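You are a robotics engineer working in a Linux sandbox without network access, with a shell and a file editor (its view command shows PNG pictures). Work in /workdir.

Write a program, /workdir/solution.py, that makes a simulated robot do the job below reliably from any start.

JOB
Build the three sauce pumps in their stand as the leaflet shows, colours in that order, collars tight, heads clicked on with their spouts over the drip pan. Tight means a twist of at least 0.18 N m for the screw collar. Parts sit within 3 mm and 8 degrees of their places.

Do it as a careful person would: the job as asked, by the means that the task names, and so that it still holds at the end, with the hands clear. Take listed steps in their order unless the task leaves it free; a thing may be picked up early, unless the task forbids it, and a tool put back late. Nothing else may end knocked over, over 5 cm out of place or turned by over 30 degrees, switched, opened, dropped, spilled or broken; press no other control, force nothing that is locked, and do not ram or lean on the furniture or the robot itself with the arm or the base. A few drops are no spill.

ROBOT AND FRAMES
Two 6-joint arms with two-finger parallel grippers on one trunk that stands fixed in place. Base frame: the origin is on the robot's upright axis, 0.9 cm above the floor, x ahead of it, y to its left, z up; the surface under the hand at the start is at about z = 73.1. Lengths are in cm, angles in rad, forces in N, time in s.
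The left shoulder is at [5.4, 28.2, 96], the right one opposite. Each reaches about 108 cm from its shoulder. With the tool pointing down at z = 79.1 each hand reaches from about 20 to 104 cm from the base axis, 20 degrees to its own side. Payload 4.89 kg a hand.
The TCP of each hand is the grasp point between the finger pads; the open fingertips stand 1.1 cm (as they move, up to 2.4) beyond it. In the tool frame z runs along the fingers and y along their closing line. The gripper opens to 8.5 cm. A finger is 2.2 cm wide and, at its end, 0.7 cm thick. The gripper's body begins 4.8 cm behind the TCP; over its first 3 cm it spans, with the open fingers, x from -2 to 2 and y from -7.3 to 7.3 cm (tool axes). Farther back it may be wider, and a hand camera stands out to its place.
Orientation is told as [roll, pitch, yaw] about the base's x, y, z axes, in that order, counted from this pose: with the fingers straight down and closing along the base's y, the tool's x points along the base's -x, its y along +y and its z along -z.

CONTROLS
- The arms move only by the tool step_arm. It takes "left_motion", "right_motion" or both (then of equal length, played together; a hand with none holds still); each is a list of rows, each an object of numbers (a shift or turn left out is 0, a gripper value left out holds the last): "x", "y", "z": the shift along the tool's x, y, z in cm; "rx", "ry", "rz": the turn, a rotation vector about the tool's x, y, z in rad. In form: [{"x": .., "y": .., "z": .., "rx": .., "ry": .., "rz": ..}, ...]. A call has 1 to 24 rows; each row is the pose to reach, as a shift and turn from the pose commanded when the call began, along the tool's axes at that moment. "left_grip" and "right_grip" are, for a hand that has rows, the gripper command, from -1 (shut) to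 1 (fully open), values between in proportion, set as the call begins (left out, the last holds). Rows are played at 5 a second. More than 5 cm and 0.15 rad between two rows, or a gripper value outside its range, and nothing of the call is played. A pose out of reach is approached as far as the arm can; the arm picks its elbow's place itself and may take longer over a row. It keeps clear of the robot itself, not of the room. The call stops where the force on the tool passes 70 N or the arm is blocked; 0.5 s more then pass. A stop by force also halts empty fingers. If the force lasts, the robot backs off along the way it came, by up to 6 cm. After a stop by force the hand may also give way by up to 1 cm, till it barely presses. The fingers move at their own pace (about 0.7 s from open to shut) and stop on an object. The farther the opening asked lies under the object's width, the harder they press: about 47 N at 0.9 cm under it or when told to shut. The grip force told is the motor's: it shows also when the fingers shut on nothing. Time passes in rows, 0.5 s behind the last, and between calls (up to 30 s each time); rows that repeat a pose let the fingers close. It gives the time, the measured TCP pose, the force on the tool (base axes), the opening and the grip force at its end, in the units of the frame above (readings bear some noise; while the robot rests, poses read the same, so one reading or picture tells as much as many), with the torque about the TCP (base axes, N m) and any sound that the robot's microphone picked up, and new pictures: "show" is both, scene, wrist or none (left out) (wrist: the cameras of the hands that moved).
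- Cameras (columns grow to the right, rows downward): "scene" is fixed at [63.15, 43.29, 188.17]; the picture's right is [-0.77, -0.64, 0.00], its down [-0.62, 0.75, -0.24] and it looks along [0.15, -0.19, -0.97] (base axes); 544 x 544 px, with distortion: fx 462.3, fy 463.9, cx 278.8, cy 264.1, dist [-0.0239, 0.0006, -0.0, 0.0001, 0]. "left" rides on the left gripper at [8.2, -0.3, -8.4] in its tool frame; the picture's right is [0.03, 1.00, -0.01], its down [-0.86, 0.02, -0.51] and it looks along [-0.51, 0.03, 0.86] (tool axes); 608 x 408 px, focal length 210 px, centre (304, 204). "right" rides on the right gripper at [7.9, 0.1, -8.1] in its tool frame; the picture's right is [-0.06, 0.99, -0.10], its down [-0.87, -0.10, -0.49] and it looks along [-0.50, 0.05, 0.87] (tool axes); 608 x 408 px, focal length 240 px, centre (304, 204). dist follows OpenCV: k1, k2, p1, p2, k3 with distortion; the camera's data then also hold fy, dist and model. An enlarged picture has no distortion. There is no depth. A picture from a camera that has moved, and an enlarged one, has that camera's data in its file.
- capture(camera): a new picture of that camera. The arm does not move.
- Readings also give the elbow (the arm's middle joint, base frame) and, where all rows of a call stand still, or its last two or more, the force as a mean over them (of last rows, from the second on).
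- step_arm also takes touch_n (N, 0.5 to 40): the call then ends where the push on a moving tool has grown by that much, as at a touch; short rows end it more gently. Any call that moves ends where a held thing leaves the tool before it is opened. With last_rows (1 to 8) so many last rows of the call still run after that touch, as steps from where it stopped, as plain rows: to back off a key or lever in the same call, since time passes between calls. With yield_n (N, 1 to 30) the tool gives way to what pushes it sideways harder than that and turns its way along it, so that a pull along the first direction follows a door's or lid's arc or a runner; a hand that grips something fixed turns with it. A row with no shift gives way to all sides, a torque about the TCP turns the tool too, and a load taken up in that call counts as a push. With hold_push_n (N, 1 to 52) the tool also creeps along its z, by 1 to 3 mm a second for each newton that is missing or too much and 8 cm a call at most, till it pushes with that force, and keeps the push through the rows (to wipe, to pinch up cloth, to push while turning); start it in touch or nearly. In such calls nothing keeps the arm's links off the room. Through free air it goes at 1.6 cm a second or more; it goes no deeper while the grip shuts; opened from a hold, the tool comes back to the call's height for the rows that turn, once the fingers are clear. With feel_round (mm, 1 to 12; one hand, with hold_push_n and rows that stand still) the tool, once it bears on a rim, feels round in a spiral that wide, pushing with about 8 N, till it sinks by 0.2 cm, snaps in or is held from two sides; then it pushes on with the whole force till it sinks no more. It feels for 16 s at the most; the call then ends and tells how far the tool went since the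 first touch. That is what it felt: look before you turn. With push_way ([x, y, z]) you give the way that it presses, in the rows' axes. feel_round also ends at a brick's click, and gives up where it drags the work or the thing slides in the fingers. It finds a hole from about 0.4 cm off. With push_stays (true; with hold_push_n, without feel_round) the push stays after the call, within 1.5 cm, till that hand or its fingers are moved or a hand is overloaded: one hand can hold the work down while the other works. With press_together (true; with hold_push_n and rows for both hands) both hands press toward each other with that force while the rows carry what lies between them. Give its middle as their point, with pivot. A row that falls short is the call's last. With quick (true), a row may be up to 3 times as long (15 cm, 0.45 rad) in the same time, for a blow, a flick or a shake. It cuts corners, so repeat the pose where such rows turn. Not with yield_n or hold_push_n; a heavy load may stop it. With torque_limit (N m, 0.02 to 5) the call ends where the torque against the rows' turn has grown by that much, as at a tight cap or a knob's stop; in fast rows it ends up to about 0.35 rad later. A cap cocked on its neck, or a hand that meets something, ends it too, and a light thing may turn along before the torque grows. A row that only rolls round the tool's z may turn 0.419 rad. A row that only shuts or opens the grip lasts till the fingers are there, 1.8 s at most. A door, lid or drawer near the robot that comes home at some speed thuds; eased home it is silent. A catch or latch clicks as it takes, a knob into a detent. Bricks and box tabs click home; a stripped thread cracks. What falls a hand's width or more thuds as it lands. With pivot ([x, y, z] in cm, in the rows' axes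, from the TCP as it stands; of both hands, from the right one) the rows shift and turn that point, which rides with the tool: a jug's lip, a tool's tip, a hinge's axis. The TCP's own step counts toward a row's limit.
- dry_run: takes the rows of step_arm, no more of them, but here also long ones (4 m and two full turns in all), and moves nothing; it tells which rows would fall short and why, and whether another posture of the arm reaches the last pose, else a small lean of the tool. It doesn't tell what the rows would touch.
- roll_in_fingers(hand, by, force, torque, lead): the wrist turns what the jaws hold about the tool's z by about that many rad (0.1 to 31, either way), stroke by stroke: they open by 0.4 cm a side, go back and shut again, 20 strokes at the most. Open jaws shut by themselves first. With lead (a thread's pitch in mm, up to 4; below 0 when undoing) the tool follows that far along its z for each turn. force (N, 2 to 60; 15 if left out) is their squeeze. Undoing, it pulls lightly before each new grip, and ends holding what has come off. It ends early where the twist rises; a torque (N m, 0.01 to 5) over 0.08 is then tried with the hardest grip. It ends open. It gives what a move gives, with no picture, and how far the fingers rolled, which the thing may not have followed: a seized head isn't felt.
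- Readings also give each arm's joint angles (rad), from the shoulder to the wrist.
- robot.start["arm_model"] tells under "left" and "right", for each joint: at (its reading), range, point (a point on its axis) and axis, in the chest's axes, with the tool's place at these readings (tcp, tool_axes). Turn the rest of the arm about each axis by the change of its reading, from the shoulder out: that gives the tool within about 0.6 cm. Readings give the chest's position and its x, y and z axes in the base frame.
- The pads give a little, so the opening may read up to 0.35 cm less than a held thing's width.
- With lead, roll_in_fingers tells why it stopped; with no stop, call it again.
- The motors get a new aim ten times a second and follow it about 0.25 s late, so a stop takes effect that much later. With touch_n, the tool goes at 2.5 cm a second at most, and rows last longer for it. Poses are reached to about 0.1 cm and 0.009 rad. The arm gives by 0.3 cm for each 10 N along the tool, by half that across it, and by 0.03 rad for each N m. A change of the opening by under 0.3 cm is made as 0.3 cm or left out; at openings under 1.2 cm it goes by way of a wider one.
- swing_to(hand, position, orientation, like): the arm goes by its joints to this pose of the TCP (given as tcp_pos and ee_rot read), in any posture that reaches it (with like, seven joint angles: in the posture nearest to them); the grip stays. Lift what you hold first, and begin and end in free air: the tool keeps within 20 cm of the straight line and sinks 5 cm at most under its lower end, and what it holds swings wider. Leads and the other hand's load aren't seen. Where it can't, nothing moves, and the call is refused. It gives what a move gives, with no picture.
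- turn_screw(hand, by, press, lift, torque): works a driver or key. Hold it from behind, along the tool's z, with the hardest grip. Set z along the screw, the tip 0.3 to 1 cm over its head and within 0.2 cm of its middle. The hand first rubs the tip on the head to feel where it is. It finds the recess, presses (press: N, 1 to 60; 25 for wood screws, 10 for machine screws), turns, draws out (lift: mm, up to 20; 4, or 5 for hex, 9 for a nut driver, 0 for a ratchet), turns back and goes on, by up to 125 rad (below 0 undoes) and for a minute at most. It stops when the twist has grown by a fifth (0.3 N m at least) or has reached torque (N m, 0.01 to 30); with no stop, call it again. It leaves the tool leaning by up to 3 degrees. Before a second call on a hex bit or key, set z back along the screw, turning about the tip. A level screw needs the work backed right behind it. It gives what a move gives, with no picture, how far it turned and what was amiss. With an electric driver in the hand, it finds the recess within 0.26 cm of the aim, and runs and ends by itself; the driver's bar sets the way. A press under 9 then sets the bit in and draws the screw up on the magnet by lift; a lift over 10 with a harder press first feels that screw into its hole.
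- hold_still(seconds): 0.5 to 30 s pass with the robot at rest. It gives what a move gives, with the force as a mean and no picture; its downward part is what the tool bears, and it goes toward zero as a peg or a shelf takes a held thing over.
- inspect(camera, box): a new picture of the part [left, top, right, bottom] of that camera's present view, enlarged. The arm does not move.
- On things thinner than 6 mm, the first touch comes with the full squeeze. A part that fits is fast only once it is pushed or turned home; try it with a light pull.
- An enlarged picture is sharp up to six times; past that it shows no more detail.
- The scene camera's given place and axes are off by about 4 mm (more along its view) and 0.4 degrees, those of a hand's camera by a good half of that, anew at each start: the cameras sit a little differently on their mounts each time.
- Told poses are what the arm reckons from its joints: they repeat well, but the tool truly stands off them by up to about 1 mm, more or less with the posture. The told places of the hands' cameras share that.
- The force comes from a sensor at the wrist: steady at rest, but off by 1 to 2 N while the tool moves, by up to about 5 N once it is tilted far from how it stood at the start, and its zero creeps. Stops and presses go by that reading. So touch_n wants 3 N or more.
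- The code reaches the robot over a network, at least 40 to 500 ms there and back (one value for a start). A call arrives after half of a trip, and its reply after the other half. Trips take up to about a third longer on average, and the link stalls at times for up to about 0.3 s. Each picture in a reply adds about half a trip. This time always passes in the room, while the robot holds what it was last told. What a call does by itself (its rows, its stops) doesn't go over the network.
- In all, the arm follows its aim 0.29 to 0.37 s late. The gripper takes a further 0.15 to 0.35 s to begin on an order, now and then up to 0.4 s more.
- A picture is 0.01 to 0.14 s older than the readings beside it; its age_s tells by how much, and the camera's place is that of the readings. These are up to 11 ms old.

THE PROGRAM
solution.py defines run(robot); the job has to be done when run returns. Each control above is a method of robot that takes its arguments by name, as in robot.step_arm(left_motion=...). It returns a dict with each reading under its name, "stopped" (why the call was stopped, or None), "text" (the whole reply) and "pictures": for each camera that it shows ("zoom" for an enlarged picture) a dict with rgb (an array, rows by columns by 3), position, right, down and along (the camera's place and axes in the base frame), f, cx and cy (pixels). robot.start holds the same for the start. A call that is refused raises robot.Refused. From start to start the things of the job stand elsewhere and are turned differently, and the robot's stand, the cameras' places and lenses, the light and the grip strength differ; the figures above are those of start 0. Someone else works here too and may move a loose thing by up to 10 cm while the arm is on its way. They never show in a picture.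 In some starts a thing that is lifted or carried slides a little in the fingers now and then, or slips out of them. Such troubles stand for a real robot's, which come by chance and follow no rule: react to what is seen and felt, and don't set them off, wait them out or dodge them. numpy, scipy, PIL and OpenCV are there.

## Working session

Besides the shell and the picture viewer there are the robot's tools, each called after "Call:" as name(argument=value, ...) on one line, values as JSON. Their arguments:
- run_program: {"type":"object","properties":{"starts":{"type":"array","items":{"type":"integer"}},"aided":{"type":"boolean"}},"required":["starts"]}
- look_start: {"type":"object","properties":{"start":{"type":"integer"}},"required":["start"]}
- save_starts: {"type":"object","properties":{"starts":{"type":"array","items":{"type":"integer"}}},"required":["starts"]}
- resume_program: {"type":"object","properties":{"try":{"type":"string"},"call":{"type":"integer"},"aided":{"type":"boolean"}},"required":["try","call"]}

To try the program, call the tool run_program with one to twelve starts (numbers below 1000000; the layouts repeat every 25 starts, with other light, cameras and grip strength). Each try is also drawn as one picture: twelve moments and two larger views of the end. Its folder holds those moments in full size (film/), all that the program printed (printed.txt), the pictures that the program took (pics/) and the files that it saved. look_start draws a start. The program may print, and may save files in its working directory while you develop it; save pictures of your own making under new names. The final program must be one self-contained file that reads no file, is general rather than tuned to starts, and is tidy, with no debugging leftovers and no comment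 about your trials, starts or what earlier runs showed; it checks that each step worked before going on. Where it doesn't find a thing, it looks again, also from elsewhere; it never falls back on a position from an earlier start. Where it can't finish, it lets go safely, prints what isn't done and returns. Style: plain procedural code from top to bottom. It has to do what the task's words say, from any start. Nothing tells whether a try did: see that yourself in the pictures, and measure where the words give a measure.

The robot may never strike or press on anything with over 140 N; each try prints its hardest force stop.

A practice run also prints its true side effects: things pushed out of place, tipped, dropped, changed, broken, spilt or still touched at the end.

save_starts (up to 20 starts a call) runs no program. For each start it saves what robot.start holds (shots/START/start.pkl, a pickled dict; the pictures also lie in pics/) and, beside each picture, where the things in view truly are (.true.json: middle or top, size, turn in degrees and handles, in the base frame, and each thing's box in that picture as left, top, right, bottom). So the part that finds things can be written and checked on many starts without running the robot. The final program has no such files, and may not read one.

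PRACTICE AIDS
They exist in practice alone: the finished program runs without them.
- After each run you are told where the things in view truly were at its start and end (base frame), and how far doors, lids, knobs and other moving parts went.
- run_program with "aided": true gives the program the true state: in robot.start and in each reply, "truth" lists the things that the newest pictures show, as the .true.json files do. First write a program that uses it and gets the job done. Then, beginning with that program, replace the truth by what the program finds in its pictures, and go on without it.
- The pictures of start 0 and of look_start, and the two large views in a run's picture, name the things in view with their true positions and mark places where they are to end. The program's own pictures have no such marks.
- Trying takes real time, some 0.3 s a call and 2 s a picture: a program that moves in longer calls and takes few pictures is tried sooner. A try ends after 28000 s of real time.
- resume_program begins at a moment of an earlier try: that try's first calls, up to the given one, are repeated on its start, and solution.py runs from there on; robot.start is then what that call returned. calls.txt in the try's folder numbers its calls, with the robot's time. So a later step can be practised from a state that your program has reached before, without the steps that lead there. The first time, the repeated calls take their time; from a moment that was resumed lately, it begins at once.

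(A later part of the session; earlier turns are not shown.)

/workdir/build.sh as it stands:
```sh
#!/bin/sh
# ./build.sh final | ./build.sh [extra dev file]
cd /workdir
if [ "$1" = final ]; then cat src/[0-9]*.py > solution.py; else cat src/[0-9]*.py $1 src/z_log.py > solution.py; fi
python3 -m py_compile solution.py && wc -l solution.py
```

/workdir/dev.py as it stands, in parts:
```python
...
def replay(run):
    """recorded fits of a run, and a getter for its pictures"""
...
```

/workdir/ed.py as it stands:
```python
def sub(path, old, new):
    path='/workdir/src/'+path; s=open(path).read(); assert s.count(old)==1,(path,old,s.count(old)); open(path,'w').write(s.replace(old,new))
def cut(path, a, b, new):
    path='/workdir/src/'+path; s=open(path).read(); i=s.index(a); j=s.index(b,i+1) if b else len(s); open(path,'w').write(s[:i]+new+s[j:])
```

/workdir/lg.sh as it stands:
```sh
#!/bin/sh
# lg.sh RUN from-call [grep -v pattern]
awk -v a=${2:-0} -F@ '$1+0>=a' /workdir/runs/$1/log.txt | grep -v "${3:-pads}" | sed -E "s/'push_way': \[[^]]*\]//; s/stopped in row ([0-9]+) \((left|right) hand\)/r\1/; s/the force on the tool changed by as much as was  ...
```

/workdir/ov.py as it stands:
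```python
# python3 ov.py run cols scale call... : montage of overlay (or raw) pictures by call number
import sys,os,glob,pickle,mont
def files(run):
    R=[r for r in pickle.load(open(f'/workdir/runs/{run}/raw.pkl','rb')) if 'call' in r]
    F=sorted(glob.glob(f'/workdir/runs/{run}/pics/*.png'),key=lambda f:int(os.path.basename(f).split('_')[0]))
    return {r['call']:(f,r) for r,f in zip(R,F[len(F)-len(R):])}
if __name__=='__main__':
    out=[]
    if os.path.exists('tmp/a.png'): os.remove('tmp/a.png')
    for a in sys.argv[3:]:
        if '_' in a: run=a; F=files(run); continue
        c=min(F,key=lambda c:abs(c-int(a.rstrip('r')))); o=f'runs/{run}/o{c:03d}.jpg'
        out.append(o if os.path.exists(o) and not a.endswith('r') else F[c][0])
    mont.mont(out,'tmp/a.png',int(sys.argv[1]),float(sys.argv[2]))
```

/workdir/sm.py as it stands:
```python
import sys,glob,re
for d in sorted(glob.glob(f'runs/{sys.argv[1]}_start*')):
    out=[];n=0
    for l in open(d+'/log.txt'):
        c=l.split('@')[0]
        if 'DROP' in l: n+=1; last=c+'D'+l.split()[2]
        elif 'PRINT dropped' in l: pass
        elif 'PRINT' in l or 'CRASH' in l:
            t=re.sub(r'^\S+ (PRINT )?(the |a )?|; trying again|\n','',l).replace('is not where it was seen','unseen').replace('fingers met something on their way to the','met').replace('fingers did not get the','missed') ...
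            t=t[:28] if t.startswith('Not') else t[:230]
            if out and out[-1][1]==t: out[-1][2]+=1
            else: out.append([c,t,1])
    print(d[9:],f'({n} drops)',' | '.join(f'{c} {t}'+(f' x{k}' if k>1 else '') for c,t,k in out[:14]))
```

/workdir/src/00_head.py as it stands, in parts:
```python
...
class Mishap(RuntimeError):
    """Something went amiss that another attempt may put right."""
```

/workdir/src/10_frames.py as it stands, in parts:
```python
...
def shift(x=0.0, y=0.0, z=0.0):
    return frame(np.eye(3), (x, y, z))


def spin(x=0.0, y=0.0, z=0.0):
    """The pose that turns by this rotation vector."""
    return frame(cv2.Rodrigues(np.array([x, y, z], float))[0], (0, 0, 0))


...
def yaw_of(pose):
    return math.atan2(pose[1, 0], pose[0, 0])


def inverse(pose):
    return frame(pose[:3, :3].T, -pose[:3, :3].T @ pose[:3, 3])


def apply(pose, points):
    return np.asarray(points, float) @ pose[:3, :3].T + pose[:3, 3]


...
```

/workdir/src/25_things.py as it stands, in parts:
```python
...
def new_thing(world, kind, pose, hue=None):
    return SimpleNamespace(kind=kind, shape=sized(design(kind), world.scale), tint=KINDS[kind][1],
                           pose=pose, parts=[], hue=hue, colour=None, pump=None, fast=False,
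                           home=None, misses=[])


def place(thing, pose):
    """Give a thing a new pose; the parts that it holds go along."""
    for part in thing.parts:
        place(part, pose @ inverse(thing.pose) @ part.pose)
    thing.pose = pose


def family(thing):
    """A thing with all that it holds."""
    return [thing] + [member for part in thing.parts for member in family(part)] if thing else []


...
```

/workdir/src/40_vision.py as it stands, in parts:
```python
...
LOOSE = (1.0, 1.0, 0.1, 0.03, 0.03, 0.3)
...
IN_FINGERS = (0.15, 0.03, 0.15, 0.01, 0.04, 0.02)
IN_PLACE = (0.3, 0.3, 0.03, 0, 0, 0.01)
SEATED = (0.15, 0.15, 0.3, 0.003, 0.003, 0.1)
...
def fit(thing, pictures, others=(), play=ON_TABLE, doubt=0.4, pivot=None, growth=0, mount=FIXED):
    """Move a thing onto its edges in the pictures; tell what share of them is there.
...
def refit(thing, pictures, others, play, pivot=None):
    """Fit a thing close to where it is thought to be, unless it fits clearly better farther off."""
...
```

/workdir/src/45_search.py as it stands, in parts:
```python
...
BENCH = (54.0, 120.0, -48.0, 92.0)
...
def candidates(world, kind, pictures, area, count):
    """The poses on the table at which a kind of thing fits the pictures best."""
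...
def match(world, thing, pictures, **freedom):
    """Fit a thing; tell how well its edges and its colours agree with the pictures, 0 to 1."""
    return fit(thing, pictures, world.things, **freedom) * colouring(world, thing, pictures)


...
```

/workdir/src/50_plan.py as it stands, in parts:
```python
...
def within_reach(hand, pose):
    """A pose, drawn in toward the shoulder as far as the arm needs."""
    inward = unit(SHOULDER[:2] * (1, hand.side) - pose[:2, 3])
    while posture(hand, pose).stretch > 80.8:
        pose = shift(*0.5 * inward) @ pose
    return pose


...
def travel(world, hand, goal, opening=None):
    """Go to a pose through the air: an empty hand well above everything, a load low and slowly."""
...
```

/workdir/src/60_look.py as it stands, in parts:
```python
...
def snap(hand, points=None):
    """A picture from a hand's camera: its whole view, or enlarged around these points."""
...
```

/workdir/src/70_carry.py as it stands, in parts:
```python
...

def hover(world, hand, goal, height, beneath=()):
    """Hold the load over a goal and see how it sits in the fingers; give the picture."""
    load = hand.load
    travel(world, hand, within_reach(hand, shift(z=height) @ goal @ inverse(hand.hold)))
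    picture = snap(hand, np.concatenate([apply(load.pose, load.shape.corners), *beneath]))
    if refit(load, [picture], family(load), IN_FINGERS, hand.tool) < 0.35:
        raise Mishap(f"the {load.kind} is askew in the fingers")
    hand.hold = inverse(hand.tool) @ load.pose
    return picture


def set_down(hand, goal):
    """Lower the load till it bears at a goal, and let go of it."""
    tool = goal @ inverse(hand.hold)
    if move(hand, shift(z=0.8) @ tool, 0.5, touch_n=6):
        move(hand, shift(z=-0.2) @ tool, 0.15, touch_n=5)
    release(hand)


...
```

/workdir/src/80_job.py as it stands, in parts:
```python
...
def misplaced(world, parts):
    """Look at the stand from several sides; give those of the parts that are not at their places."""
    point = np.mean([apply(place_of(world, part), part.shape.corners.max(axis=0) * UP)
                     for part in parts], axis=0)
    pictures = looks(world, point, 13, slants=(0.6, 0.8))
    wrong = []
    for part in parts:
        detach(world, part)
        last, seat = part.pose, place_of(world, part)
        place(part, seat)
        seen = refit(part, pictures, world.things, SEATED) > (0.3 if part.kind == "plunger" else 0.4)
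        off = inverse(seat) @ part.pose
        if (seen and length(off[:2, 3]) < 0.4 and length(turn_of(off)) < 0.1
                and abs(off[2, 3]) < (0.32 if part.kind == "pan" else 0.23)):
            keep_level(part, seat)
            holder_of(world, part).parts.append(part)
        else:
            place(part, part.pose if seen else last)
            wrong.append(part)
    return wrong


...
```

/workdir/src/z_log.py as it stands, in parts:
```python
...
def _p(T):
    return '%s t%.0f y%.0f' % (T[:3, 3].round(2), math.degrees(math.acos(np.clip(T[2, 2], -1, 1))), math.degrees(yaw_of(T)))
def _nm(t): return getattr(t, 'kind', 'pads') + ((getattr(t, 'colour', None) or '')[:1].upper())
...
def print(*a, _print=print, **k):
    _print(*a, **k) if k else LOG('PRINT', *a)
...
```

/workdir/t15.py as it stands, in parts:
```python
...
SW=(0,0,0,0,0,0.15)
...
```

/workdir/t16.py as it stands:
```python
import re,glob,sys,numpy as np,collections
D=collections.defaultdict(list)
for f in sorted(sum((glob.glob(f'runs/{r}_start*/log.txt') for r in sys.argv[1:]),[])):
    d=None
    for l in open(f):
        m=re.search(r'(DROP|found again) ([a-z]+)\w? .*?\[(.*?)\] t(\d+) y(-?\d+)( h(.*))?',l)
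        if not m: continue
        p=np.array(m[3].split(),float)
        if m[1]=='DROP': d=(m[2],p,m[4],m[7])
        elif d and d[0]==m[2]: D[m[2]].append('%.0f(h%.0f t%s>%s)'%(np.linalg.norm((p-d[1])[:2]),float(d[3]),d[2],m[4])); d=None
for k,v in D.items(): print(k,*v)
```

```bash
cd /workdir && export OMP_NUM_THREADS=1 && python3 - <<'E'
s=open('t15.py').read()
s=s.replace("res=[];",'''def mk(play,first):
  def D(t,P,tool):
    best=(-1,None); p0=t.pose
    for turn in (0,-.1,.1):
        place(t,p0@spin(z=turn)); first(t,P); s=refit(t,P,[t],play,tool)
        if s>best[0]+0.03: best=(s,t.pose)
    place(t,best[1]); return best[0]
  return D
A=mk(IN_FINGERS,lambda t,P:fit(t,P,[t],SW,0.3,t.pose))
B=mk(IN_FINGERS,lambda t,P:fit(t,P,[t],(.05,.05,.05,0,0,.15),0.3,t.pose))
C=mk((0.15,0.05,0.15,0.02,0.04,0.02),lambda t,P:fit(t,P,[t],(.05,.05,.05,0,0,.15),0.3,t.pose))
res=[];''')
open('t16.py','w').write(s)
E
timeout 570 python3 t16.py
```

```text
151
A0 share mean 0.757 min 0.53 n<.5 0 p90 [0.04 0.48 0.63] max [0.2  4.57 3.11]
B0 share mean 0.756 min 0.39 n<.5 1 p90 [0.04 0.48 0.75] max [0.25 4.81 4.45]
C0 share mean 0.760 min 0.38 n<.5 2 p90 [0.05 0.59 0.81] max [0.28 4.83 3.73]
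Ap share mean 0.754 min 0.41 n<.5 1 p90 [0.06 0.68 0.85] max [ 0.2  26.22  2.9 ]
Bp share mean 0.754 min 0.39 n<.5 2 p90 [0.06 0.56 0.81] max [ 0.24 23.31  4.46]
Cp share mean 0.757 min 0.38 n<.5 3 p90 [0.06 0.69 0.88] max [ 0.28 24.6   4.61]
```

```bash
cd /workdir && python3 - <<'E'
from ed import *
cut('70_carry.py','def hover(world','def set_down','''def measure_load(hand, picture):
    """See how the load sits in the fingers; a head may also have turned about its own axis."""
    load, start, best = hand.load, hand.load.pose, 0.32
    for turn in (0, -0.1, 0.1) if load.kind == "head" else (0,):
        place(load, start @ spin(z=turn))
        if load.kind == "head":
            fit(load, [picture], play=TURNED, doubt=0.3, pivot=load.pose)
        share = refit(load, [picture], family(load), IN_FINGERS, hand.tool)
        if share > best + 0.03:
            best, hand.hold = share, inverse(hand.tool) @ load.pose
    place(load, hand.tool @ hand.hold)
    if best < 0.35:
        raise Mishap(f"the {load.kind} is askew in the fingers")


def hover(world, hand, goal, height, beneath=()):
    """Hold the load over a goal and measure it there; give the picture."""
    travel(world, hand, within_reach(hand, shift(z=height) @ goal @ inverse(hand.hold)))
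    picture = snap(hand, np.concatenate([apply(hand.load.pose, hand.load.shape.corners), *beneath]))
    measure_load(hand, picture)
    return picture


''')
sub('40_vision.py','IN_PLACE =','TURNED = (0, 0, 0, 0, 0, 0.15)\nIN_PLACE =')
sub('80_job.py','''        seen = refit(part, pictures, world.things, SEATED) > (0.3 if part.kind == "plunger" else 0.4)
''','''        faint = part.kind in ("plunger", "collar")
        seen = refit(part, pictures, world.things, SEATED) > (0.3 if faint else 0.4)
''')
E
./build.sh; rm -rf runs/00[1-9]_start*/film runs/01[0-3]_start*/film; grep -h " held pan" runs/0{14,15,16,17,20,22}_start*/log.txt | awk '{print $4}' | sort -n | head -8 | tr '\n' ' '
```

```text
2227 solution.py
0.39 0.61 0.63 0.64 0.65 0.67 0.68 0.69 
```

Call:
run_program(starts=[150,151,152,157,159,160,162])

```text
start 150: the program ran to its end; ended at 1492 s after 463 calls; force stops 0; side effects: none; picture: runs/023_start150/film.png
truly, at the start (base frame, cm): pump stand middle [90.2, 24.9, 75.5], turned 123.0 degrees; pump bottle middle [73.8, 72.5, 78.5], turned 102.0 degrees; pump barrel middle [106.5, 48.8, 74.1], turned 92.0 degrees; pump plunger middle [94.0, 61.5, 77.2], turned 73.0 degrees; name plate middle [95.6, -13.0, 75.7], turned -76.0 degrees; pump bottle middle [72.3, 53.9, 78.5], turned 16.0 degrees; pump barrel middle [79.6, 59.5, 74.1], turned 140.0 degrees; pump plunger middle [91.9, 56.6, 77.2], turned 16.0 degrees; name plate middle [92.5, -14.5, 75.7], turned -75.0 degrees; pump bottle middle [71.8, 40.8, 78.5], turned -34.0 degrees; pump barrel middle [82.5, 45.8, 74.1], turned -178.0 degrees; pump plunger middle [89.8, 51.7, 77.2], turned 37.0 degrees; name plate middle [89.3, -15.4, 75.7], turned -75.0 degrees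; drip pan middle [71.1, 23.9, 74.1], turned -93.0 degrees; screw collar middle [64.9, -1.9, 74.6], turned -111.0 degrees; pump head middle [91.1, 5.5, 74.4], turned 80.0 degrees
truly, at the end (base frame, cm): pump stand middle [76.0, 18.0, 75.5], turned -90.0 degrees; pump bottle middle [79.5, 25.7, 79.2], turned 88.0 degrees; name plate middle [75.9, 25.8, 77.6], turned -90.0 degrees; pump bottle middle [79.5, 18.0, 79.2], turned -1.0 degrees; pump plunger middle [79.5, 18.0, 86.3], turned 34.0 degrees; name plate middle [75.9, 18.0, 77.6], turned -90.0 degrees; pump bottle middle [79.4, 10.3, 79.2], turned -1.0 degrees; pump plunger middle [79.5, 25.7, 86.3], turned 52.0 degrees; name plate middle [75.9, 10.3, 77.6], turned -90.0 degrees; drip pan middle [71.7, 18.1, 74.8], turned -90.0 degrees; screw collar middle [79.5, 25.7, 84.9], turned 151.0 degrees; pump head middle [76.6, 25.7, 90.1], turned -90.0 degrees; screw collar middle [79.4, 10.3, 84.9], turned -112.0 degrees; pump head middle [76.5, 18.0, 90.0], turned -90.0 degrees; screw collar middle [79.5, 18.0, 84.9], turned 78.0 degrees; pump head middle [76.5, 10.3, 90.0], turned -91.0 degrees

start 151: the program ran to its end; ended at 1588 s after 476 calls; force stops 0; side effects: none; picture: runs/023_start151/film.png
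truly, at the start (base frame, cm): pump stand middle [91.8, 26.1, 75.5], turned -90.0 degrees; pump bottle middle [88.6, 71.6, 78.5], turned -11.0 degrees; pump barrel middle [71.5, 77.1, 74.1], turned 67.0 degrees; pump plunger middle [83.0, 58.1, 77.2], turned 122.0 degrees; name plate middle [91.5, -8.4, 75.7], turned -107.0 degrees; pump bottle middle [63.2, 76.6, 78.5], turned 34.0 degrees; pump barrel middle [96.5, 51.1, 74.1], turned 18.0 degrees; pump plunger middle [80.1, 53.6, 77.2], turned -144.0 degrees; name plate middle [88.3, -7.3, 75.7], turned -107.0 degrees; pump bottle middle [77.4, 34.3, 78.5], turned -161.0 degrees; pump barrel middle [66.8, 57.3, 74.1], turned 20.0 degrees; pump plunger middle [77.3, 49.0, 77.2], turned -170.0 degrees; name plate middle [85.3, -5.3, 75.7], turned -107.0 degrees; drip pan middle [63.7, 30.3, 74.1], turned 100.0 degrees; screw collar middle [70.0, -14.3, 74.6], turned -81.0 degrees; pump head middle [91.9, 4.2, 74.4], turned -121.0 degrees
truly, at the end (base frame, cm): pump stand middle [83.9, 26.1, 75.5], turned -90.0 degrees; pump bottle middle [87.5, 33.8, 79.3], turned -1.0 degrees; pump plunger middle [87.5, 18.2, 86.4], turned 154.0 degrees; name plate middle [83.8, 33.9, 77.7], turned -90.0 degrees; pump bottle middle [87.4, 26.1, 79.3], turned -1.0 degrees; pump barrel middle [87.5, 18.2, 80.7], turned 103.0 degrees; pump plunger middle [87.5, 26.0, 86.3], turned -101.0 degrees; name plate middle [83.8, 26.1, 77.7], turned -90.0 degrees; pump bottle middle [87.4, 18.3, 79.3], turned -180.0 degrees; name plate middle [83.8, 18.3, 77.7], turned -90.0 degrees; drip pan middle [79.7, 26.0, 74.8], turned -90.0 degrees; screw collar middle [87.5, 33.8, 85.0], turned 147.0 degrees; pump head middle [84.4, 33.8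, 90.1], turned -90.0 degrees; screw collar middle [87.4, 26.1, 85.0], turned 20.0 degrees; pump head middle [84.5, 26.0, 90.1], turned -90.0 degrees; screw collar middle [87.4, 18.3, 85.0], turned -59.0 degrees

start 152: the program ran to its end; ended at 1625 s after 542 calls; force stops 0; side effects: none; picture: runs/023_start152/film.png
truly, at the start (base frame, cm): pump stand middle [92.6, 22.1, 77.3], turned -94.0 degrees; pump bottle middle [81.0, 54.6, 80.2], turned -84.0 degrees; pump barrel middle [98.7, 59.1, 75.8], turned -107.0 degrees; pump plunger middle [89.0, 49.6, 78.9], turned -81.0 degrees; name plate middle [97.7, -26.0, 77.5], turned -119.0 degrees; pump bottle middle [108.0, 38.9, 80.2], turned 127.0 degrees; pump barrel middle [71.1, 47.8, 75.8], turned 89.0 degrees; pump plunger middle [88.6, 44.4, 78.9], turned -17.0 degrees; name plate middle [94.8, -24.4, 77.5], turned -119.0 degrees; pump bottle middle [66.3, 37.2, 80.2], turned 175.0 degrees; pump barrel middle [78.3, 39.5, 75.8], turned -93.0 degrees; pump plunger middle [88.2, 39.2, 78.9], turned -123.0 degrees; name plate middle [91.9, -22.7, 77.5], turned -119.0 degrees; drip pan middle [71.3, 19.9, 75.9], turned 91.0 degrees; screw collar middle [73.6, -20.9, 76.4], turned -36.0 degrees; pump head middle [65.9, -7.4, 76.2], turned 172.0 degrees
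truly, at the end (base frame, cm): pump stand middle [77.9, 18.1, 77.3], turned -90.0 degrees; pump bottle middle [81.3, 25.7, 80.9], turned -90.0 degrees; pump plunger middle [81.3, 10.5, 87.8], turned -96.0 degrees; name plate middle [77.8, 25.6, 79.3], turned -90.0 degrees; pump bottle middle [81.3, 18.1, 80.9], turned 89.0 degrees; pump plunger middle [81.3, 18.1, 87.8], turned -17.0 degrees; name plate middle [77.8, 18.1, 79.3], turned -90.0 degrees; pump bottle middle [81.3, 10.5, 80.9], turned 90.0 degrees; name plate middle [77.8, 10.5, 79.3], turned -90.0 degrees; drip pan middle [73.7, 18.1, 76.6], turned 90.0 degrees; screw collar middle [81.3, 10.5, 86.5], turned -76.0 degrees; pump head middle [78.4, 25.6, 91.5], turned -90.0 degrees; screw collar middle [81.3, 18.1, 86.5], turned 73.0 degrees; pump head middle [78.5, 18.1, 91.5], turned -91.0 degrees; screw collar middle [81.3, 25.7, 86.5], turned -175.0 degrees; pump head middle [78.4, 10.5, 91.5], turned -90.0 degrees

start 157: the program ran to its end; ended at 1858 s after 536 calls; force stops 0; side effects: none; picture: runs/023_start157/film.png
truly, at the start (base frame, cm): pump stand middle [86.7, 22.9, 77.4], turned 15.0 degrees; pump bottle middle [72.7, 56.2, 80.4], turned -124.0 degrees; pump barrel middle [96.8, 53.9, 76.1], turned -49.0 degrees; pump plunger middle [87.3, 58.3, 79.1], turned -80.0 degrees; name plate middle [95.4, -12.5, 77.6], turned -80.0 degrees; pump bottle middle [87.3, 71.2, 80.4], turned 4.0 degrees; pump barrel middle [90.6, 63.7, 75.9], turned -111.0 degrees; pump plunger middle [86.9, 52.9, 79.1], turned 165.0 degrees; name plate middle [91.9, -13.1, 77.6], turned -80.0 degrees; pump bottle middle [83.6, 36.9, 80.4], turned -66.0 degrees; pump barrel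 middle [106.1, 47.2, 75.9], turned 60.0 degrees; pump plunger middle [86.5, 47.4, 79.1], turned 23.0 degrees; name plate middle [88.5, -13.7, 77.6], turned -80.0 degrees; drip pan middle [66.5, 17.0, 75.9], turned -93.0 degrees; screw collar middle [65.2, -8.7, 76.4], turned 68.0 degrees; pump head middle [75.6, -10.7, 76.2], turned -78.0 degrees
truly, at the end (base frame, cm): pump stand middle [82.0, 15.9, 77.4], turned -90.0 degrees; pump bottle middle [85.7, 23.7, 81.2], turned 179.0 degrees; pump plunger middle [85.5, 7.9, 88.4], turned -121.0 degrees; name plate middle [82.0, 23.8, 79.5], turned -91.0 degrees; pump bottle middle [85.6, 15.9, 81.2], turned -2.0 degrees; pump plunger middle [85.6, 15.9, 88.4], turned 162.0 degrees; name plate middle [82.0, 15.9, 79.5], turned -91.0 degrees; pump bottle middle [85.6, 7.9, 81.2], turned -90.0 degrees; name plate middle [81.9, 7.9, 79.5], turned -90.0 degrees; drip pan middle [77.7, 15.8, 76.7], turned -90.0 degrees; screw collar middle [85.7, 23.7, 87.0], turned 153.0 degrees; pump head middle [82.7, 23.8, 92.3], turned -91.0 degrees; screw collar middle [85.6, 15.9, 87.0], turned -136.0 degrees; pump head middle [82.6, 15.6, 92.2], turned -85.0 degrees; screw collar middle [85.6, 7.9, 87.0], turned 14.0 degrees; pump head middle [82.4, 7.9, 92.2], turned -90.0 degrees

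start 159: the program ran to its end; ended at 1741 s after 513 calls; force stops 0; side effects: none; picture: runs/023_start159/film.png
truly, at the start (base frame, cm): pump stand middle [89.7, 17.7, 77.0], turned -77.0 degrees; pump bottle middle [76.5, 59.9, 79.8], turned 126.0 degrees; pump barrel middle [107.1, 52.9, 75.8], turned 88.0 degrees; pump plunger middle [95.6, 53.8, 78.6], turned 66.0 degrees; name plate middle [91.4, -20.1, 77.1], turned -103.0 degrees; pump bottle middle [100.1, 34.4, 79.8], turned 176.0 degrees; pump barrel middle [74.3, 68.3, 75.5], turned 102.0 degrees; pump plunger middle [94.5, 48.8, 78.6], turned -47.0 degrees; name plate middle [88.0, -20.0, 77.1], turned -104.0 degrees; pump bottle middle [98.0, 65.3, 79.8], turned -92.0 degrees; pump barrel middle [88.1, 36.6, 75.5], turned 100.0 degrees; pump plunger middle [93.5, 43.7, 78.6], turned 116.0 degrees; name plate middle [94.4, -21.6, 77.1], turned -104.0 degrees; drip pan middle [73.4, 30.3, 75.5], turned -86.0 degrees; screw collar middle [85.3, 0.9, 76.1], turned -169.0 degrees; pump head middle [74.2, -17.4, 75.9], turned -68.0 degrees
truly, at the end (base frame, cm): pump stand middle [82.0, 18.0, 77.0], turned -90.0 degrees; pump bottle middle [85.5, 25.4, 80.6], turned 89.0 degrees; pump barrel middle [85.4, 10.4, 82.0], turned 100.0 degrees; pump plunger middle [85.4, 25.4, 87.4], turned 76.0 degrees; name plate middle [82.0, 25.5, 79.0], turned -91.0 degrees; pump bottle middle [85.5, 17.9, 80.6], turned 179.0 degrees; pump barrel middle [85.5, 25.4, 82.0], turned 65.0 degrees; pump plunger middle [85.5, 17.9, 87.4], turned -8.0 degrees; name plate middle [81.9, 18.0, 79.0], turned -90.0 degrees; pump bottle middle [85.3, 10.4, 80.6], turned -89.0 degrees; pump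 barrel middle [85.5, 17.9, 82.0], turned 51.0 degrees; pump plunger middle [85.4, 10.4, 87.4], turned 174.0 degrees; name plate middle [81.9, 10.4, 79.0], turned -90.0 degrees; drip pan middle [77.9, 18.0, 76.3], turned -90.0 degrees; screw collar middle [85.5, 17.9, 86.1], turned -115.0 degrees; pump head middle [82.5, 25.4, 91.1], turned -91.0 degrees

start 160: the program ran to its end; ended at 1560 s after 493 calls; force stops 0; side effects: none; picture: runs/023_start160/film.png
truly, at the start (base frame, cm): pump stand middle [88.9, 6.1, 76.3], turned 176.0 degrees; pump bottle middle [76.6, 38.1, 79.2], turned 67.0 degrees; pump barrel middle [70.4, 52.4, 74.9], turned -24.0 degrees; pump plunger middle [86.0, 48.0, 78.0], turned 136.0 degrees; name plate middle [92.6, -17.9, 76.5], turned -95.0 degrees; pump bottle middle [66.2, 38.5, 79.2], turned 163.0 degrees; pump barrel middle [98.7, 25.7, 74.9], turned -121.0 degrees; pump plunger middle [87.0, 42.8, 78.0], turned 122.0 degrees; name plate middle [89.3, -17.9, 76.5], turned -93.0 degrees; pump bottle middle [101.3, 49.1, 79.2], turned 69.0 degrees; pump barrel middle [81.4, 60.9, 74.9], turned -8.0 degrees; pump plunger middle [88.0, 37.6, 78.0], turned 82.0 degrees; name plate middle [96.0, -18.3, 76.5], turned -93.0 degrees; drip pan middle [69.7, 18.2, 74.9], turned 88.0 degrees; screw collar middle [67.2, -8.3, 75.4], turned -55.0 degrees; pump head middle [77.1, -12.1, 75.2], turned -168.0 degrees
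truly, at the end (base frame, cm): pump stand middle [78.0, 13.9, 76.3], turned -90.0 degrees; pump bottle middle [81.4, 21.5, 80.0], turned 91.0 degrees; pump plunger middle [81.4, 13.9, 87.0], turned 126.0 degrees; name plate middle [77.9, 21.6, 78.4], turned -90.0 degrees; pump bottle middle [81.4, 13.9, 80.0], turned -180.0 degrees; name plate middle [77.9, 13.9, 78.4], turned -90.0 degrees; pump bottle middle [81.5, 6.2, 80.0], turned 88.0 degrees; pump plunger middle [81.6, 6.3, 87.0], turned 56.0 degrees; name plate middle [78.0, 6.2, 78.4], turned -90.0 degrees; drip pan middle [73.8, 13.9, 75.6], turned 90.0 degrees; screw collar middle [81.4, 21.5, 85.6], turned 6.0 degrees; pump head middle [78.4, 21.6, 90.7], turned -90.0 degrees; screw collar middle [81.4, 13.9, 85.6], turned -115.0 degrees; pump head middle [78.5, 13.8, 90.7], turned -88.0 degrees; screw collar middle [81.5, 6.2, 85.6], turned -91.0 degrees; pump head middle [78.7, 6.3, 90.7], turned -89.0 degrees

start 162: the program ran to its end; ended at 1763 s after 517 calls; force stops 0; side effects: none; picture: runs/023_start162/film.png
truly, at the start (base frame, cm): pump stand middle [83.8, 16.4, 76.8], turned -111.0 degrees; pump bottle middle [78.0, 35.6, 79.8], turned 5.0 degrees; pump barrel middle [81.3, 46.3, 75.3], turned -178.0 degrees; pump plunger middle [91.4, 57.1, 78.5], turned 92.0 degrees; name plate middle [76.7, -12.9, 77.0], turned -112.0 degrees; pump bottle middle [72.7, 51.0, 79.8], turned -105.0 degrees; pump barrel middle [61.5, 50.9, 75.3], turned 151.0 degrees; pump plunger middle [89.2, 52.2, 78.5], turned 6.0 degrees; name plate middle [80.2, -13.4, 77.0], turned -113.0 degrees; pump bottle middle [87.7, 35.9, 79.8], turned -19.0 degrees; pump barrel middle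 [96.9, 28.8, 75.3], turned 35.0 degrees; pump plunger middle [87.0, 47.2, 78.5], turned -44.0 degrees; name plate middle [83.1, -15.5, 77.0], turned -112.0 degrees; drip pan middle [67.9, 22.8, 75.3], turned -88.0 degrees; screw collar middle [68.8, -2.7, 75.9], turned -159.0 degrees; pump head middle [103.9, -18.6, 75.7], turned 5.0 degrees
truly, at the end (base frame, cm): pump stand middle [82.0, 16.0, 76.8], turned -90.0 degrees; pump bottle middle [85.6, 23.9, 80.6], turned 0.0 degrees; pump plunger middle [85.5, 8.2, 87.7], turned 100.0 degrees; name plate middle [82.0, 23.9, 79.0], turned -91.0 degrees; pump bottle middle [85.6, 16.0, 80.6], turned -90.0 degrees; pump plunger middle [85.5, 16.0, 87.8], turned 14.0 degrees; name plate middle [81.9, 16.0, 79.0], turned -90.0 degrees; pump bottle middle [85.5, 8.2, 80.6], turned 0.0 degrees; pump plunger middle [85.6, 23.8, 87.8], turned -27.0 degrees; name plate middle [81.9, 8.2, 79.0], turned -91.0 degrees; drip pan middle [77.7, 16.1, 76.1], turned -91.0 degrees; screw collar middle [85.6, 16.0, 86.4], turned 89.0 degrees; pump head middle [113.2, -19.5, 75.7], turned 16.0 degrees; screw collar middle [85.5, 8.2, 86.4], turned 133.0 degrees; pump head middle [82.5, 16.1, 91.5], turned -91.0 degrees; screw collar middle [85.6, 23.9, 86.4], turned 120.0 degrees
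```

```bash
cd /workdir && python3 sm.py 023; W=150 ./lg.sh 023_start162 400 "pads\|~\|pushed" | grep -v "NONE" | tail -22; W=170 ./lg.sh 023_start157 400 "pads\|~" | grep "head" | tail -32
```

```text
start150 (0 drops) 463 The three pumps are built.
start151 (0 drops) 160 missed pan | 476 The three pumps are built.
start152 (0 drops) 112 bottle was not found | 542 The three pumps are built.
start157 (0 drops) 283 barrel unseen | 442 head unseen | 536 The three pumps are built.
start159 (0 drops) 513 The three pumps are built.
start160 (0 drops) 384 collar unseen | 493 The three pumps are built.
start162 (0 drops) 376 head unseen | 393 head can't be reached | 444 head is not home | 476 head can't be reached | 482 head is not home | 516 head can't be reached | 517 Not done: the step with the 
476@1630 found again headY [112.3 -16.57 74.27] t0 y16
476@1630 PRINT the head cant be reached
478@1639 == checkpoint head
482@1648 seat headY 0.01 d [0.11 0.01 0.12] 1.2deg [85.66 23.83 90.28] t0 y-92 hue 0.83/0.84
482@1648 seat headR 0.78 d [-0.04 0.07 0.08] 1.3deg [85.49 8.2 90.24] t0 y-92 hue 0.03/0.05
482@1648 seat headB 0.69 d [-0.03 0.07 0.1 ] 0.1deg [85.49 16.04 90.25] t0 y-90 hue 0.50/0.51
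482@1648 PRINT a head is not home; trying again
482@1648 FIND AGAIN stand
489@1668 glimpses [0.70, 0.41, 0.41]
489@1668 fit stand 0.70 d [0. 0. 0.] 0.0deg [82.01 16.05 74.27] t0 y-90
497@1694 glimpses [0.71]
497@1694 fit stand 0.71 d [0. 0. 0.] 0.0deg [82.01 16.04 74.29] t0 y-90
497@1694 found again stand [82.01 16.04 74.27] t0 y-90
497@1694 FIND AGAIN headY
507@1726 glimpses [0.90]
507@1726 fit headY 0.90 d [0. 0. 0.] 0.0deg [112.29 -16.61 74.47] t1 y16 hue 0.82/0.84
516@1756 glimpses [0.90]
516@1756 fit headY 0.90 d [0. 0. 0.] 0.0deg [112.31 -16.58 74.45] t1 y16 hue 0.83/0.84
516@1756 found again headY [112.3 -16.57 74.27] t0 y16
516@1756 PRINT the head cant be reached
517@1763 PRINT Not done: the step with the head; the last check; clearing the hands
517@1763 cpu 172
468@1662 lowered headR 1.20
475@1681 PLAN headB 0s [100.26 3.95 74.84] t0 y-109 right w3.1 take [99.26 3.57 77.6 ] t135 y-159 leave [84.83 15.24 93.61] t135 y-141 
478@1691 fit headB 0.72 d [-0.1 -0.09 0.13] 0.6deg [100.15 3.85 74.97] t0 y-109 hue 0.59/0.57
484@1708 held headB 0.12 d [0. -0. -0.] 3.2deg [85.6 15.92 95.14] t0 y-88 hue 0.57/0.57
484@1708 held headB 0.37 d [-0.18 -0.01 -0.11] 3.4deg [85.74 15.97 95.34] t3 y-86 hue 0.58/0.57
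484@1708 held headB 0.12 d [0. -0. -0.] 8.9deg [85.6 15.92 95.14] t0 y-88 hue 0.57/0.57
484@1708 held headB 0.40 d [-0.19 -0.01 -0.08] 3.3deg [85.76 15.99 95.34] t3 y-86 hue 0.58/0.57
484@1708 held headB 0.20 d [0. -0. -0.] 1.4deg [85.6 15.92 95.14] t0 y-84 hue 0.57/0.57
484@1708 held headB 0.65 d [-0.23 -0.02 0. ] 4.3deg [85.8 15.99 95.31] t2 y-80 hue 0.58/0.57
486@1711 held headB 0.65 d [-0. 0. 0.] 1.0deg [85.68 15.91 95.1 ] t0 y-89 hue 0.55/0.57
486@1711 held headB 0.67 d [0.01 0. -0.02] 0.4deg [85.65 15.9 95.1 ] t0 y-89 hue 0.55/0.57
486@1711 held headB 0.65 d [-0. 0. 0.] 6.8deg [85.68 15.91 95.1 ] t0 y-89 hue 0.55/0.57
486@1711 held headB 0.66 d [0.01 0. -0.02] 0.5deg [85.65 15.9 95.1 ] t0 y-89 hue 0.55/0.57
486@1711 held headB 0.65 d [0. 0. 0.] 4.7deg [85.68 15.91 95.1 ] t0 y-89 hue 0.55/0.57
486@1711 held headB 0.67 d [0.01 0. -0.02] 0.4deg [85.65 15.9 95.1 ] t0 y-89 hue 0.55/0.57
487@1716 lowered headB 1.16
494@1736 PLAN headY 0s [72.5 -18.24 74.84] t0 y-20 left w3.1 take [72.17 -18.44 77.99] t165 y-150 leave [85.34 8.19 94. ] t165 y139 
497@1748 fit headY 0.77 d [0.06 0.03 0.09] 0.4deg [72.56 -18.21 74.94] t0 y-19 hue 0.99/0.90
503@1766 held headY 0.41 d [0. 0. 0.] 0.3deg [85.68 7.99 95.11] t0 y-90 hue 0.88/0.90
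503@1766 held headY 0.77 d [0.08 -0.02 -0.21] 0.9deg [85.56 8.05 95.29] t0 y-91 hue 0.89/0.90
503@1766 held headY 0.41 d [0. 0. 0.] 6.1deg [85.68 7.99 95.11] t0 y-90 hue 0.88/0.90
503@1766 held headY 0.77 d [0.08 -0.02 -0.21] 0.9deg [85.56 8.05 95.29] t0 y-91 hue 0.89/0.90
503@1766 held headY 0.50 d [0. 0. 0.] 5.4deg [85.68 7.99 95.11] t0 y-90 hue 0.88/0.90
503@1766 held headY 0.77 d [0.08 -0.02 -0.21] 0.9deg [85.56 8.05 95.29] t0 y-91 hue 0.89/0.90
504@1771 lowered headY 1.30
513@1794 seat headR 0.76 d [0.11 -0.02 0.12] 0.1deg [85.79 23.82 90.97] t0 y-91 hue 0.13/0.14
513@1794 seat headY 0.77 d [-0.1 -0.08 0.04] 0.6deg [85.54 7.9 90.9 ] t0 y-91 hue 0.89/0.90
513@1794 seat headB 0.63 d [0.01 0.07 0.05] 5.1deg [85.67 15.93 90.91] t0 y-86 hue 0.59/0.57
531@1842 == checkpoint head
535@1852 seat headR 0.78 d [0.11 -0.03 0.14] 0.1deg [85.79 23.8 91. ] t0 y-91 hue 0.13/0.14
535@1852 seat headY 0.78 d [-0.11 -0.09 0.04] 0.7deg [85.54 7.89 90.89] t0 y-91 hue 0.89/0.90
535@1852 seat headB 0.65 d [0.01 0.06 0.06] 5.1deg [85.68 15.92 90.92] t0 y-85 hue 0.59/0.57
```

```bash
cd /workdir && export OMP_NUM_THREADS=1 && W=200 ./lg.sh 023_start152 0 "pads\|~" | awk -F@ '$1<=125' | head -24; W=170 ./lg.sh 023_start151 150 "pads" | head -12; cat sim.py | head -50
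```

```text
30@37 table True 74.9296656178873 0.9388723510070356
30@37 search leaflet 0s ([105.08 1.86 74.93] t0 y-91, 0.56) 
30@37 search head 0s ([72.48 -10.17 74.93] t0 y7, 0.65) ([65.37 -10.25 77.52] t175 y-9, 0.59) 
39@78 fit head 0.67 d [0.21 -0.07 0.01] 1.3deg [65.55 -10.31 77.53] t175 y-8
39@78 fit head 0.60 d [-0.18 0.28 -0.09] 8.0deg [65.35 -10.26 77.44] t178 y-5
39@78 fit head 0.61 d [-0.03 -0.05 0. ] 2.1deg [65.33 -10.32 77.44] t178 y-7
39@78 fit head 0.56 d [0.09 -0.02 -0.05] 5.0deg [65.41 -10.39 77.39] t176 y-12
39@78 fit head 0.58 d [-0.03 0.01 -0.17] 4.9deg [65.39 -10.39 77.22] t176 y-7
39@78 CAL right head table 77.22 scale 0.9421 [0. 0. 0.] [1.62 8.52 0.9 ]
39@78 search bottle 3s (doubt, [array([66.21, 36.87, 79.75])])
44@92 search bottle 1s 
49@104 search bottle 1s 
53@115 search bottle 1s 
57@126 search bottle 1s (doubt, [array([66.98, 38.14, 79.75])])
62@139 search bottle 1s (doubt, [array([66.85, 34.68, 79.77]), array([83.2 , 54.45, 79.76])])
66@150 search bottle 0s 
71@161 search bottle 1s 
75@172 search bottle 0s ([91.14 -21.98 79.76] t90 y61, 0.5) 
79@182 search bottle 1s (doubt, [array([67.43, 33.71, 81.66])])
84@195 search bottle 1s (doubt, [array([82.5 , 55.07, 79.79])])
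88@204 search bottle 0s 
93@216 search bottle 0s 
98@229 search bottle 0s 
103@242 search bottle 1s 
154@474 seat plateR 0.78 d [-0.01 0.02 0.1 ] 0.1deg [83.96 33.83 75.61] t0 y90 hue 0.17/0.21
154@474 seat plateB 0.67 d [0. -0.05 0.11] 0.1deg [83.96 25.99 75.62] t0 y90 hue 0.57/0.60
154@474 seat plateY 0.80 d [0.01 -0.02 0.14] 0.2deg [83.95 18.24 75.65] t0 y90 hue 0.92/0.92
155@476 == checkpoint pan
155@476 PLAN pan 0s [63.86 30.35 73.06] t0 y100 left w0.2 take [61.45 29.91 76.9 ] t180 y100 leave [77.25 26.05 77.6 ] t180 y90 
157@480 fit pan 0.82 d [-0.09 -0.01 0.01] 0.1deg [63.77 30.33 73.07] t0 y100
160@489 PRINT the fingers did not get the pan; trying again
160@489 state [61.36 29.88 76.92] t180 y100 F [-0.1 -0.6 0. ] M [0.07, -0.02, 0.0] w 0.0 
162@494 FIND AGAIN pan
169@512 glimpses [0.83, 0.64, 0.55, 0.52, 0.36]
169@512 fit pan 0.83 d [0. 0. 0.] 0.0deg [68.7 22.33 72.88] t1 y100
176@533 glimpses [0.80, 0.62]
# planner-only simulation on stored or shuffled layouts
from dev import *
import dev, sys
G=vars(dev); MR=make_room
def world_of(k):
    table,scale,T=pickle.load(open(f'tmp/world{k}.pkl','rb'))
    hands=[SimpleNamespace(name=n,side=s,load=None,opening=8.5) for n,s in (('left',1),('right',-1))]
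    for h in hands: h.aim=h.tool=rest_pose(h)
    w=SimpleNamespace(hands=hands,things=[],table=table,scale=scale,order=['red','brown','yellow'])
    for kind,pose,col in T:
        t=new_thing(w,kind,pose); t.colour=col; w.things.append(t)
    return w
def draw(w,tag='',k=3):
    im=np.full((75*k,145*k,3),255,np.uint8)
    px=lambda p:np.stack([(95-p[:,1])*k,(125-p[:,0])*k],1).round().astype(int)
    for x in (57,80,100): cv2.line(im,*px(np.array([[x,95],[x,-50]])),(220,220,220))
    for y in (0,50): cv2.line(im,*px(np.array([[50,y],[125,y]])),(220,220,220))
    for t in w.things:
        c=dict(pan=(0,0,0),stand=(200,100,0),head=(0,0,255),bottle=(0,140,255),barrel=(0,160,0),collar=(0,0,0)).get(t.kind,(140,140,140))
        for p in px(footprint(t)): cv2.circle(im,p,1,c,-1)
    cv2.putText(im,str(tag),(5,15),0,.5,(0,0,0)); return im
def shuffle(w,seed):
    """new places for the small parts, like the task's own"""
    r=np.random.default_rng(seed); S=all_of(w,'stand')[0]; P=np.concatenate([footprint(t) for t in w.things]); x0=P[:,0].min(); y0=S.pose[1,3]
    L=[t for t in w.things if t.kind in ('bottle','barrel','head','collar')]; rest=without(w.things,*L)
    for t in L:
        tree=cKDTree(np.concatenate([footprint(o) for o in rest]))
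        while 1:
            m=middle_of(t); left=t.kind in('bottle','barrel')
            p=shift(r.uniform(x0,110 if t.kind=='barrel' else 104),y0+(r.uniform(5,55) if left else -r.uniform(5,50)))@spin(z=r.uniform(0,6.3))@shift(-m[0],-m[1])@t.pose
            f=footprint(t,p)
            if tree.query(f)[0].min()>1.5 and f[:,0].min()>x0: break
        t.pose=p; rest.append(t)
def dry(k,seed=0):
    w=world_of(k); log=[]
    if k==8: all_of(w,'leaflet')[0].pose=shift(106,15,w.table+.45)@spin(z=-math.pi/2)
    while len(all_of(w,'barrel'))<3 or len(all_of(w,'bottle'))<3 or len(all_of(w,'collar'))<3:
        R=all_of(w,'rack')[0]; b=all_of(w,'barrel')[0]; m=middle_of(b)
        t=new_thing(w,'barrel',R.pose@shift(1,13,m[2]-w.table)@spin(z=3.0)@spin(x=1.447)@shift(*-b.shape.middle)); w.things.append(t)
    all_of(w,'rack')[0].parts=all_of(w,'plunger'); all_of(w,'block')[0].parts=all_of(w,'plate')
    for kind in('bottle','plate','head'):
        for t,c in zip(all_of(w,kind),np.random.default_rng(k+seed).permutation(w.order)): t.colour=c
    if seed: shuffle(w,seed*100+k)
    w.border=table_border(w)
    def g(world,hand,thing,grip):
        detach(world,thing); hand.load=thing; hand.grip=grip; T=thing.pose@grip.pose; hand.t0=math.degrees(math.acos(min(1,-T[2,2])))
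    def tag(hand,goal): return '%s%s%d/%d'%(hand.load.kind[:3],hand.name[0].upper(),hand.t0,math.degrees(math.acos(min(1,-(goal@hand.grip.pose)[2,2])))+.5)+('*%g'%hand.grip.cost if hand.grip.cost else '')
    def pd(world,hand,goal): log.append('('+tag(hand,goal)+')'); place(hand.load,goal); hand.load=None
    def pi(world,hand,goal): log.append(tag(hand,goal)); place(hand.load,goal); hand.load.fast=True; holder_of(world,hand.load).parts.append(hand.load); hand.load=None
    G.update(grasp=g,lift=lambda *a:None,put_down=pd,put_in=pi,calibrate=lambda *a:None,misplaced=lambda *a:[])
```

```bash
cd /workdir && export OMP_NUM_THREADS=1 && cat > t17.py <<'E'
from dev import *
R,pics,F=replay('023_start152')
P=pics([c for c in sorted(F) if 9<c<=30]); print(len(P))
w=SimpleNamespace(table=74.93,scale=.939,things=[])
for pose in candidates(w,'head',P,BENCH,18):
    t=new_thing(w,'head',pose); s=match(w,t,P,play=LOOSE)
    if s>.3: print('%.2f'%s,t.pose[:3,3].round(1),'t%.0f y%.0f'%(math.degrees(math.acos(t.pose[2,2])),math.degrees(yaw_of(t.pose))),'from',pose[:3,3].round(1),'%.0f'%math.degrees(yaw_of(pose)))
E
python3 t17.py; grep -h "search \(head\|collar\|bottle\)" runs/0{14,15,16,17,20,22,23}_start*/log.txt | grep " t[1-9][0-9]" | cut -c1-200
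```

```text
10
0.59 [ 65.4 -10.2  77.5] t175 y-9 from [ 65.4 -10.   77.5] -7
0.56 [ 65.3 -10.4  74.9] t0 y172 from [ 65.4 -10.2  74.9] 170
0.51 [61.  -2.2 77.5] t175 y163 from [61.2 -2.  77.5] 164
0.49 [61.  -2.1 74.9] t0 y-16 from [61.2 -1.8 74.9] -20
0.65 [ 72.5 -10.2  74.9] t0 y7 from [ 72.6 -10.2  74.9] 7
0.52 [ 72.5 -10.3  77.5] t176 y-174 from [ 72.6 -10.4  77.5] -170
0.65 [ 72.5 -10.2  74.9] t0 y7 from [ 71.4 -10.2  74.9] 26
30@37 search head 0s ('[ 72.48 -10.17  74.93] t0 y7', 0.65) ('[ 65.37 -10.25  77.52] t175 y-9', 0.59) 
75@172 search bottle 0s ('[ 91.14 -21.98  79.76] t90 y61', 0.5) 
```

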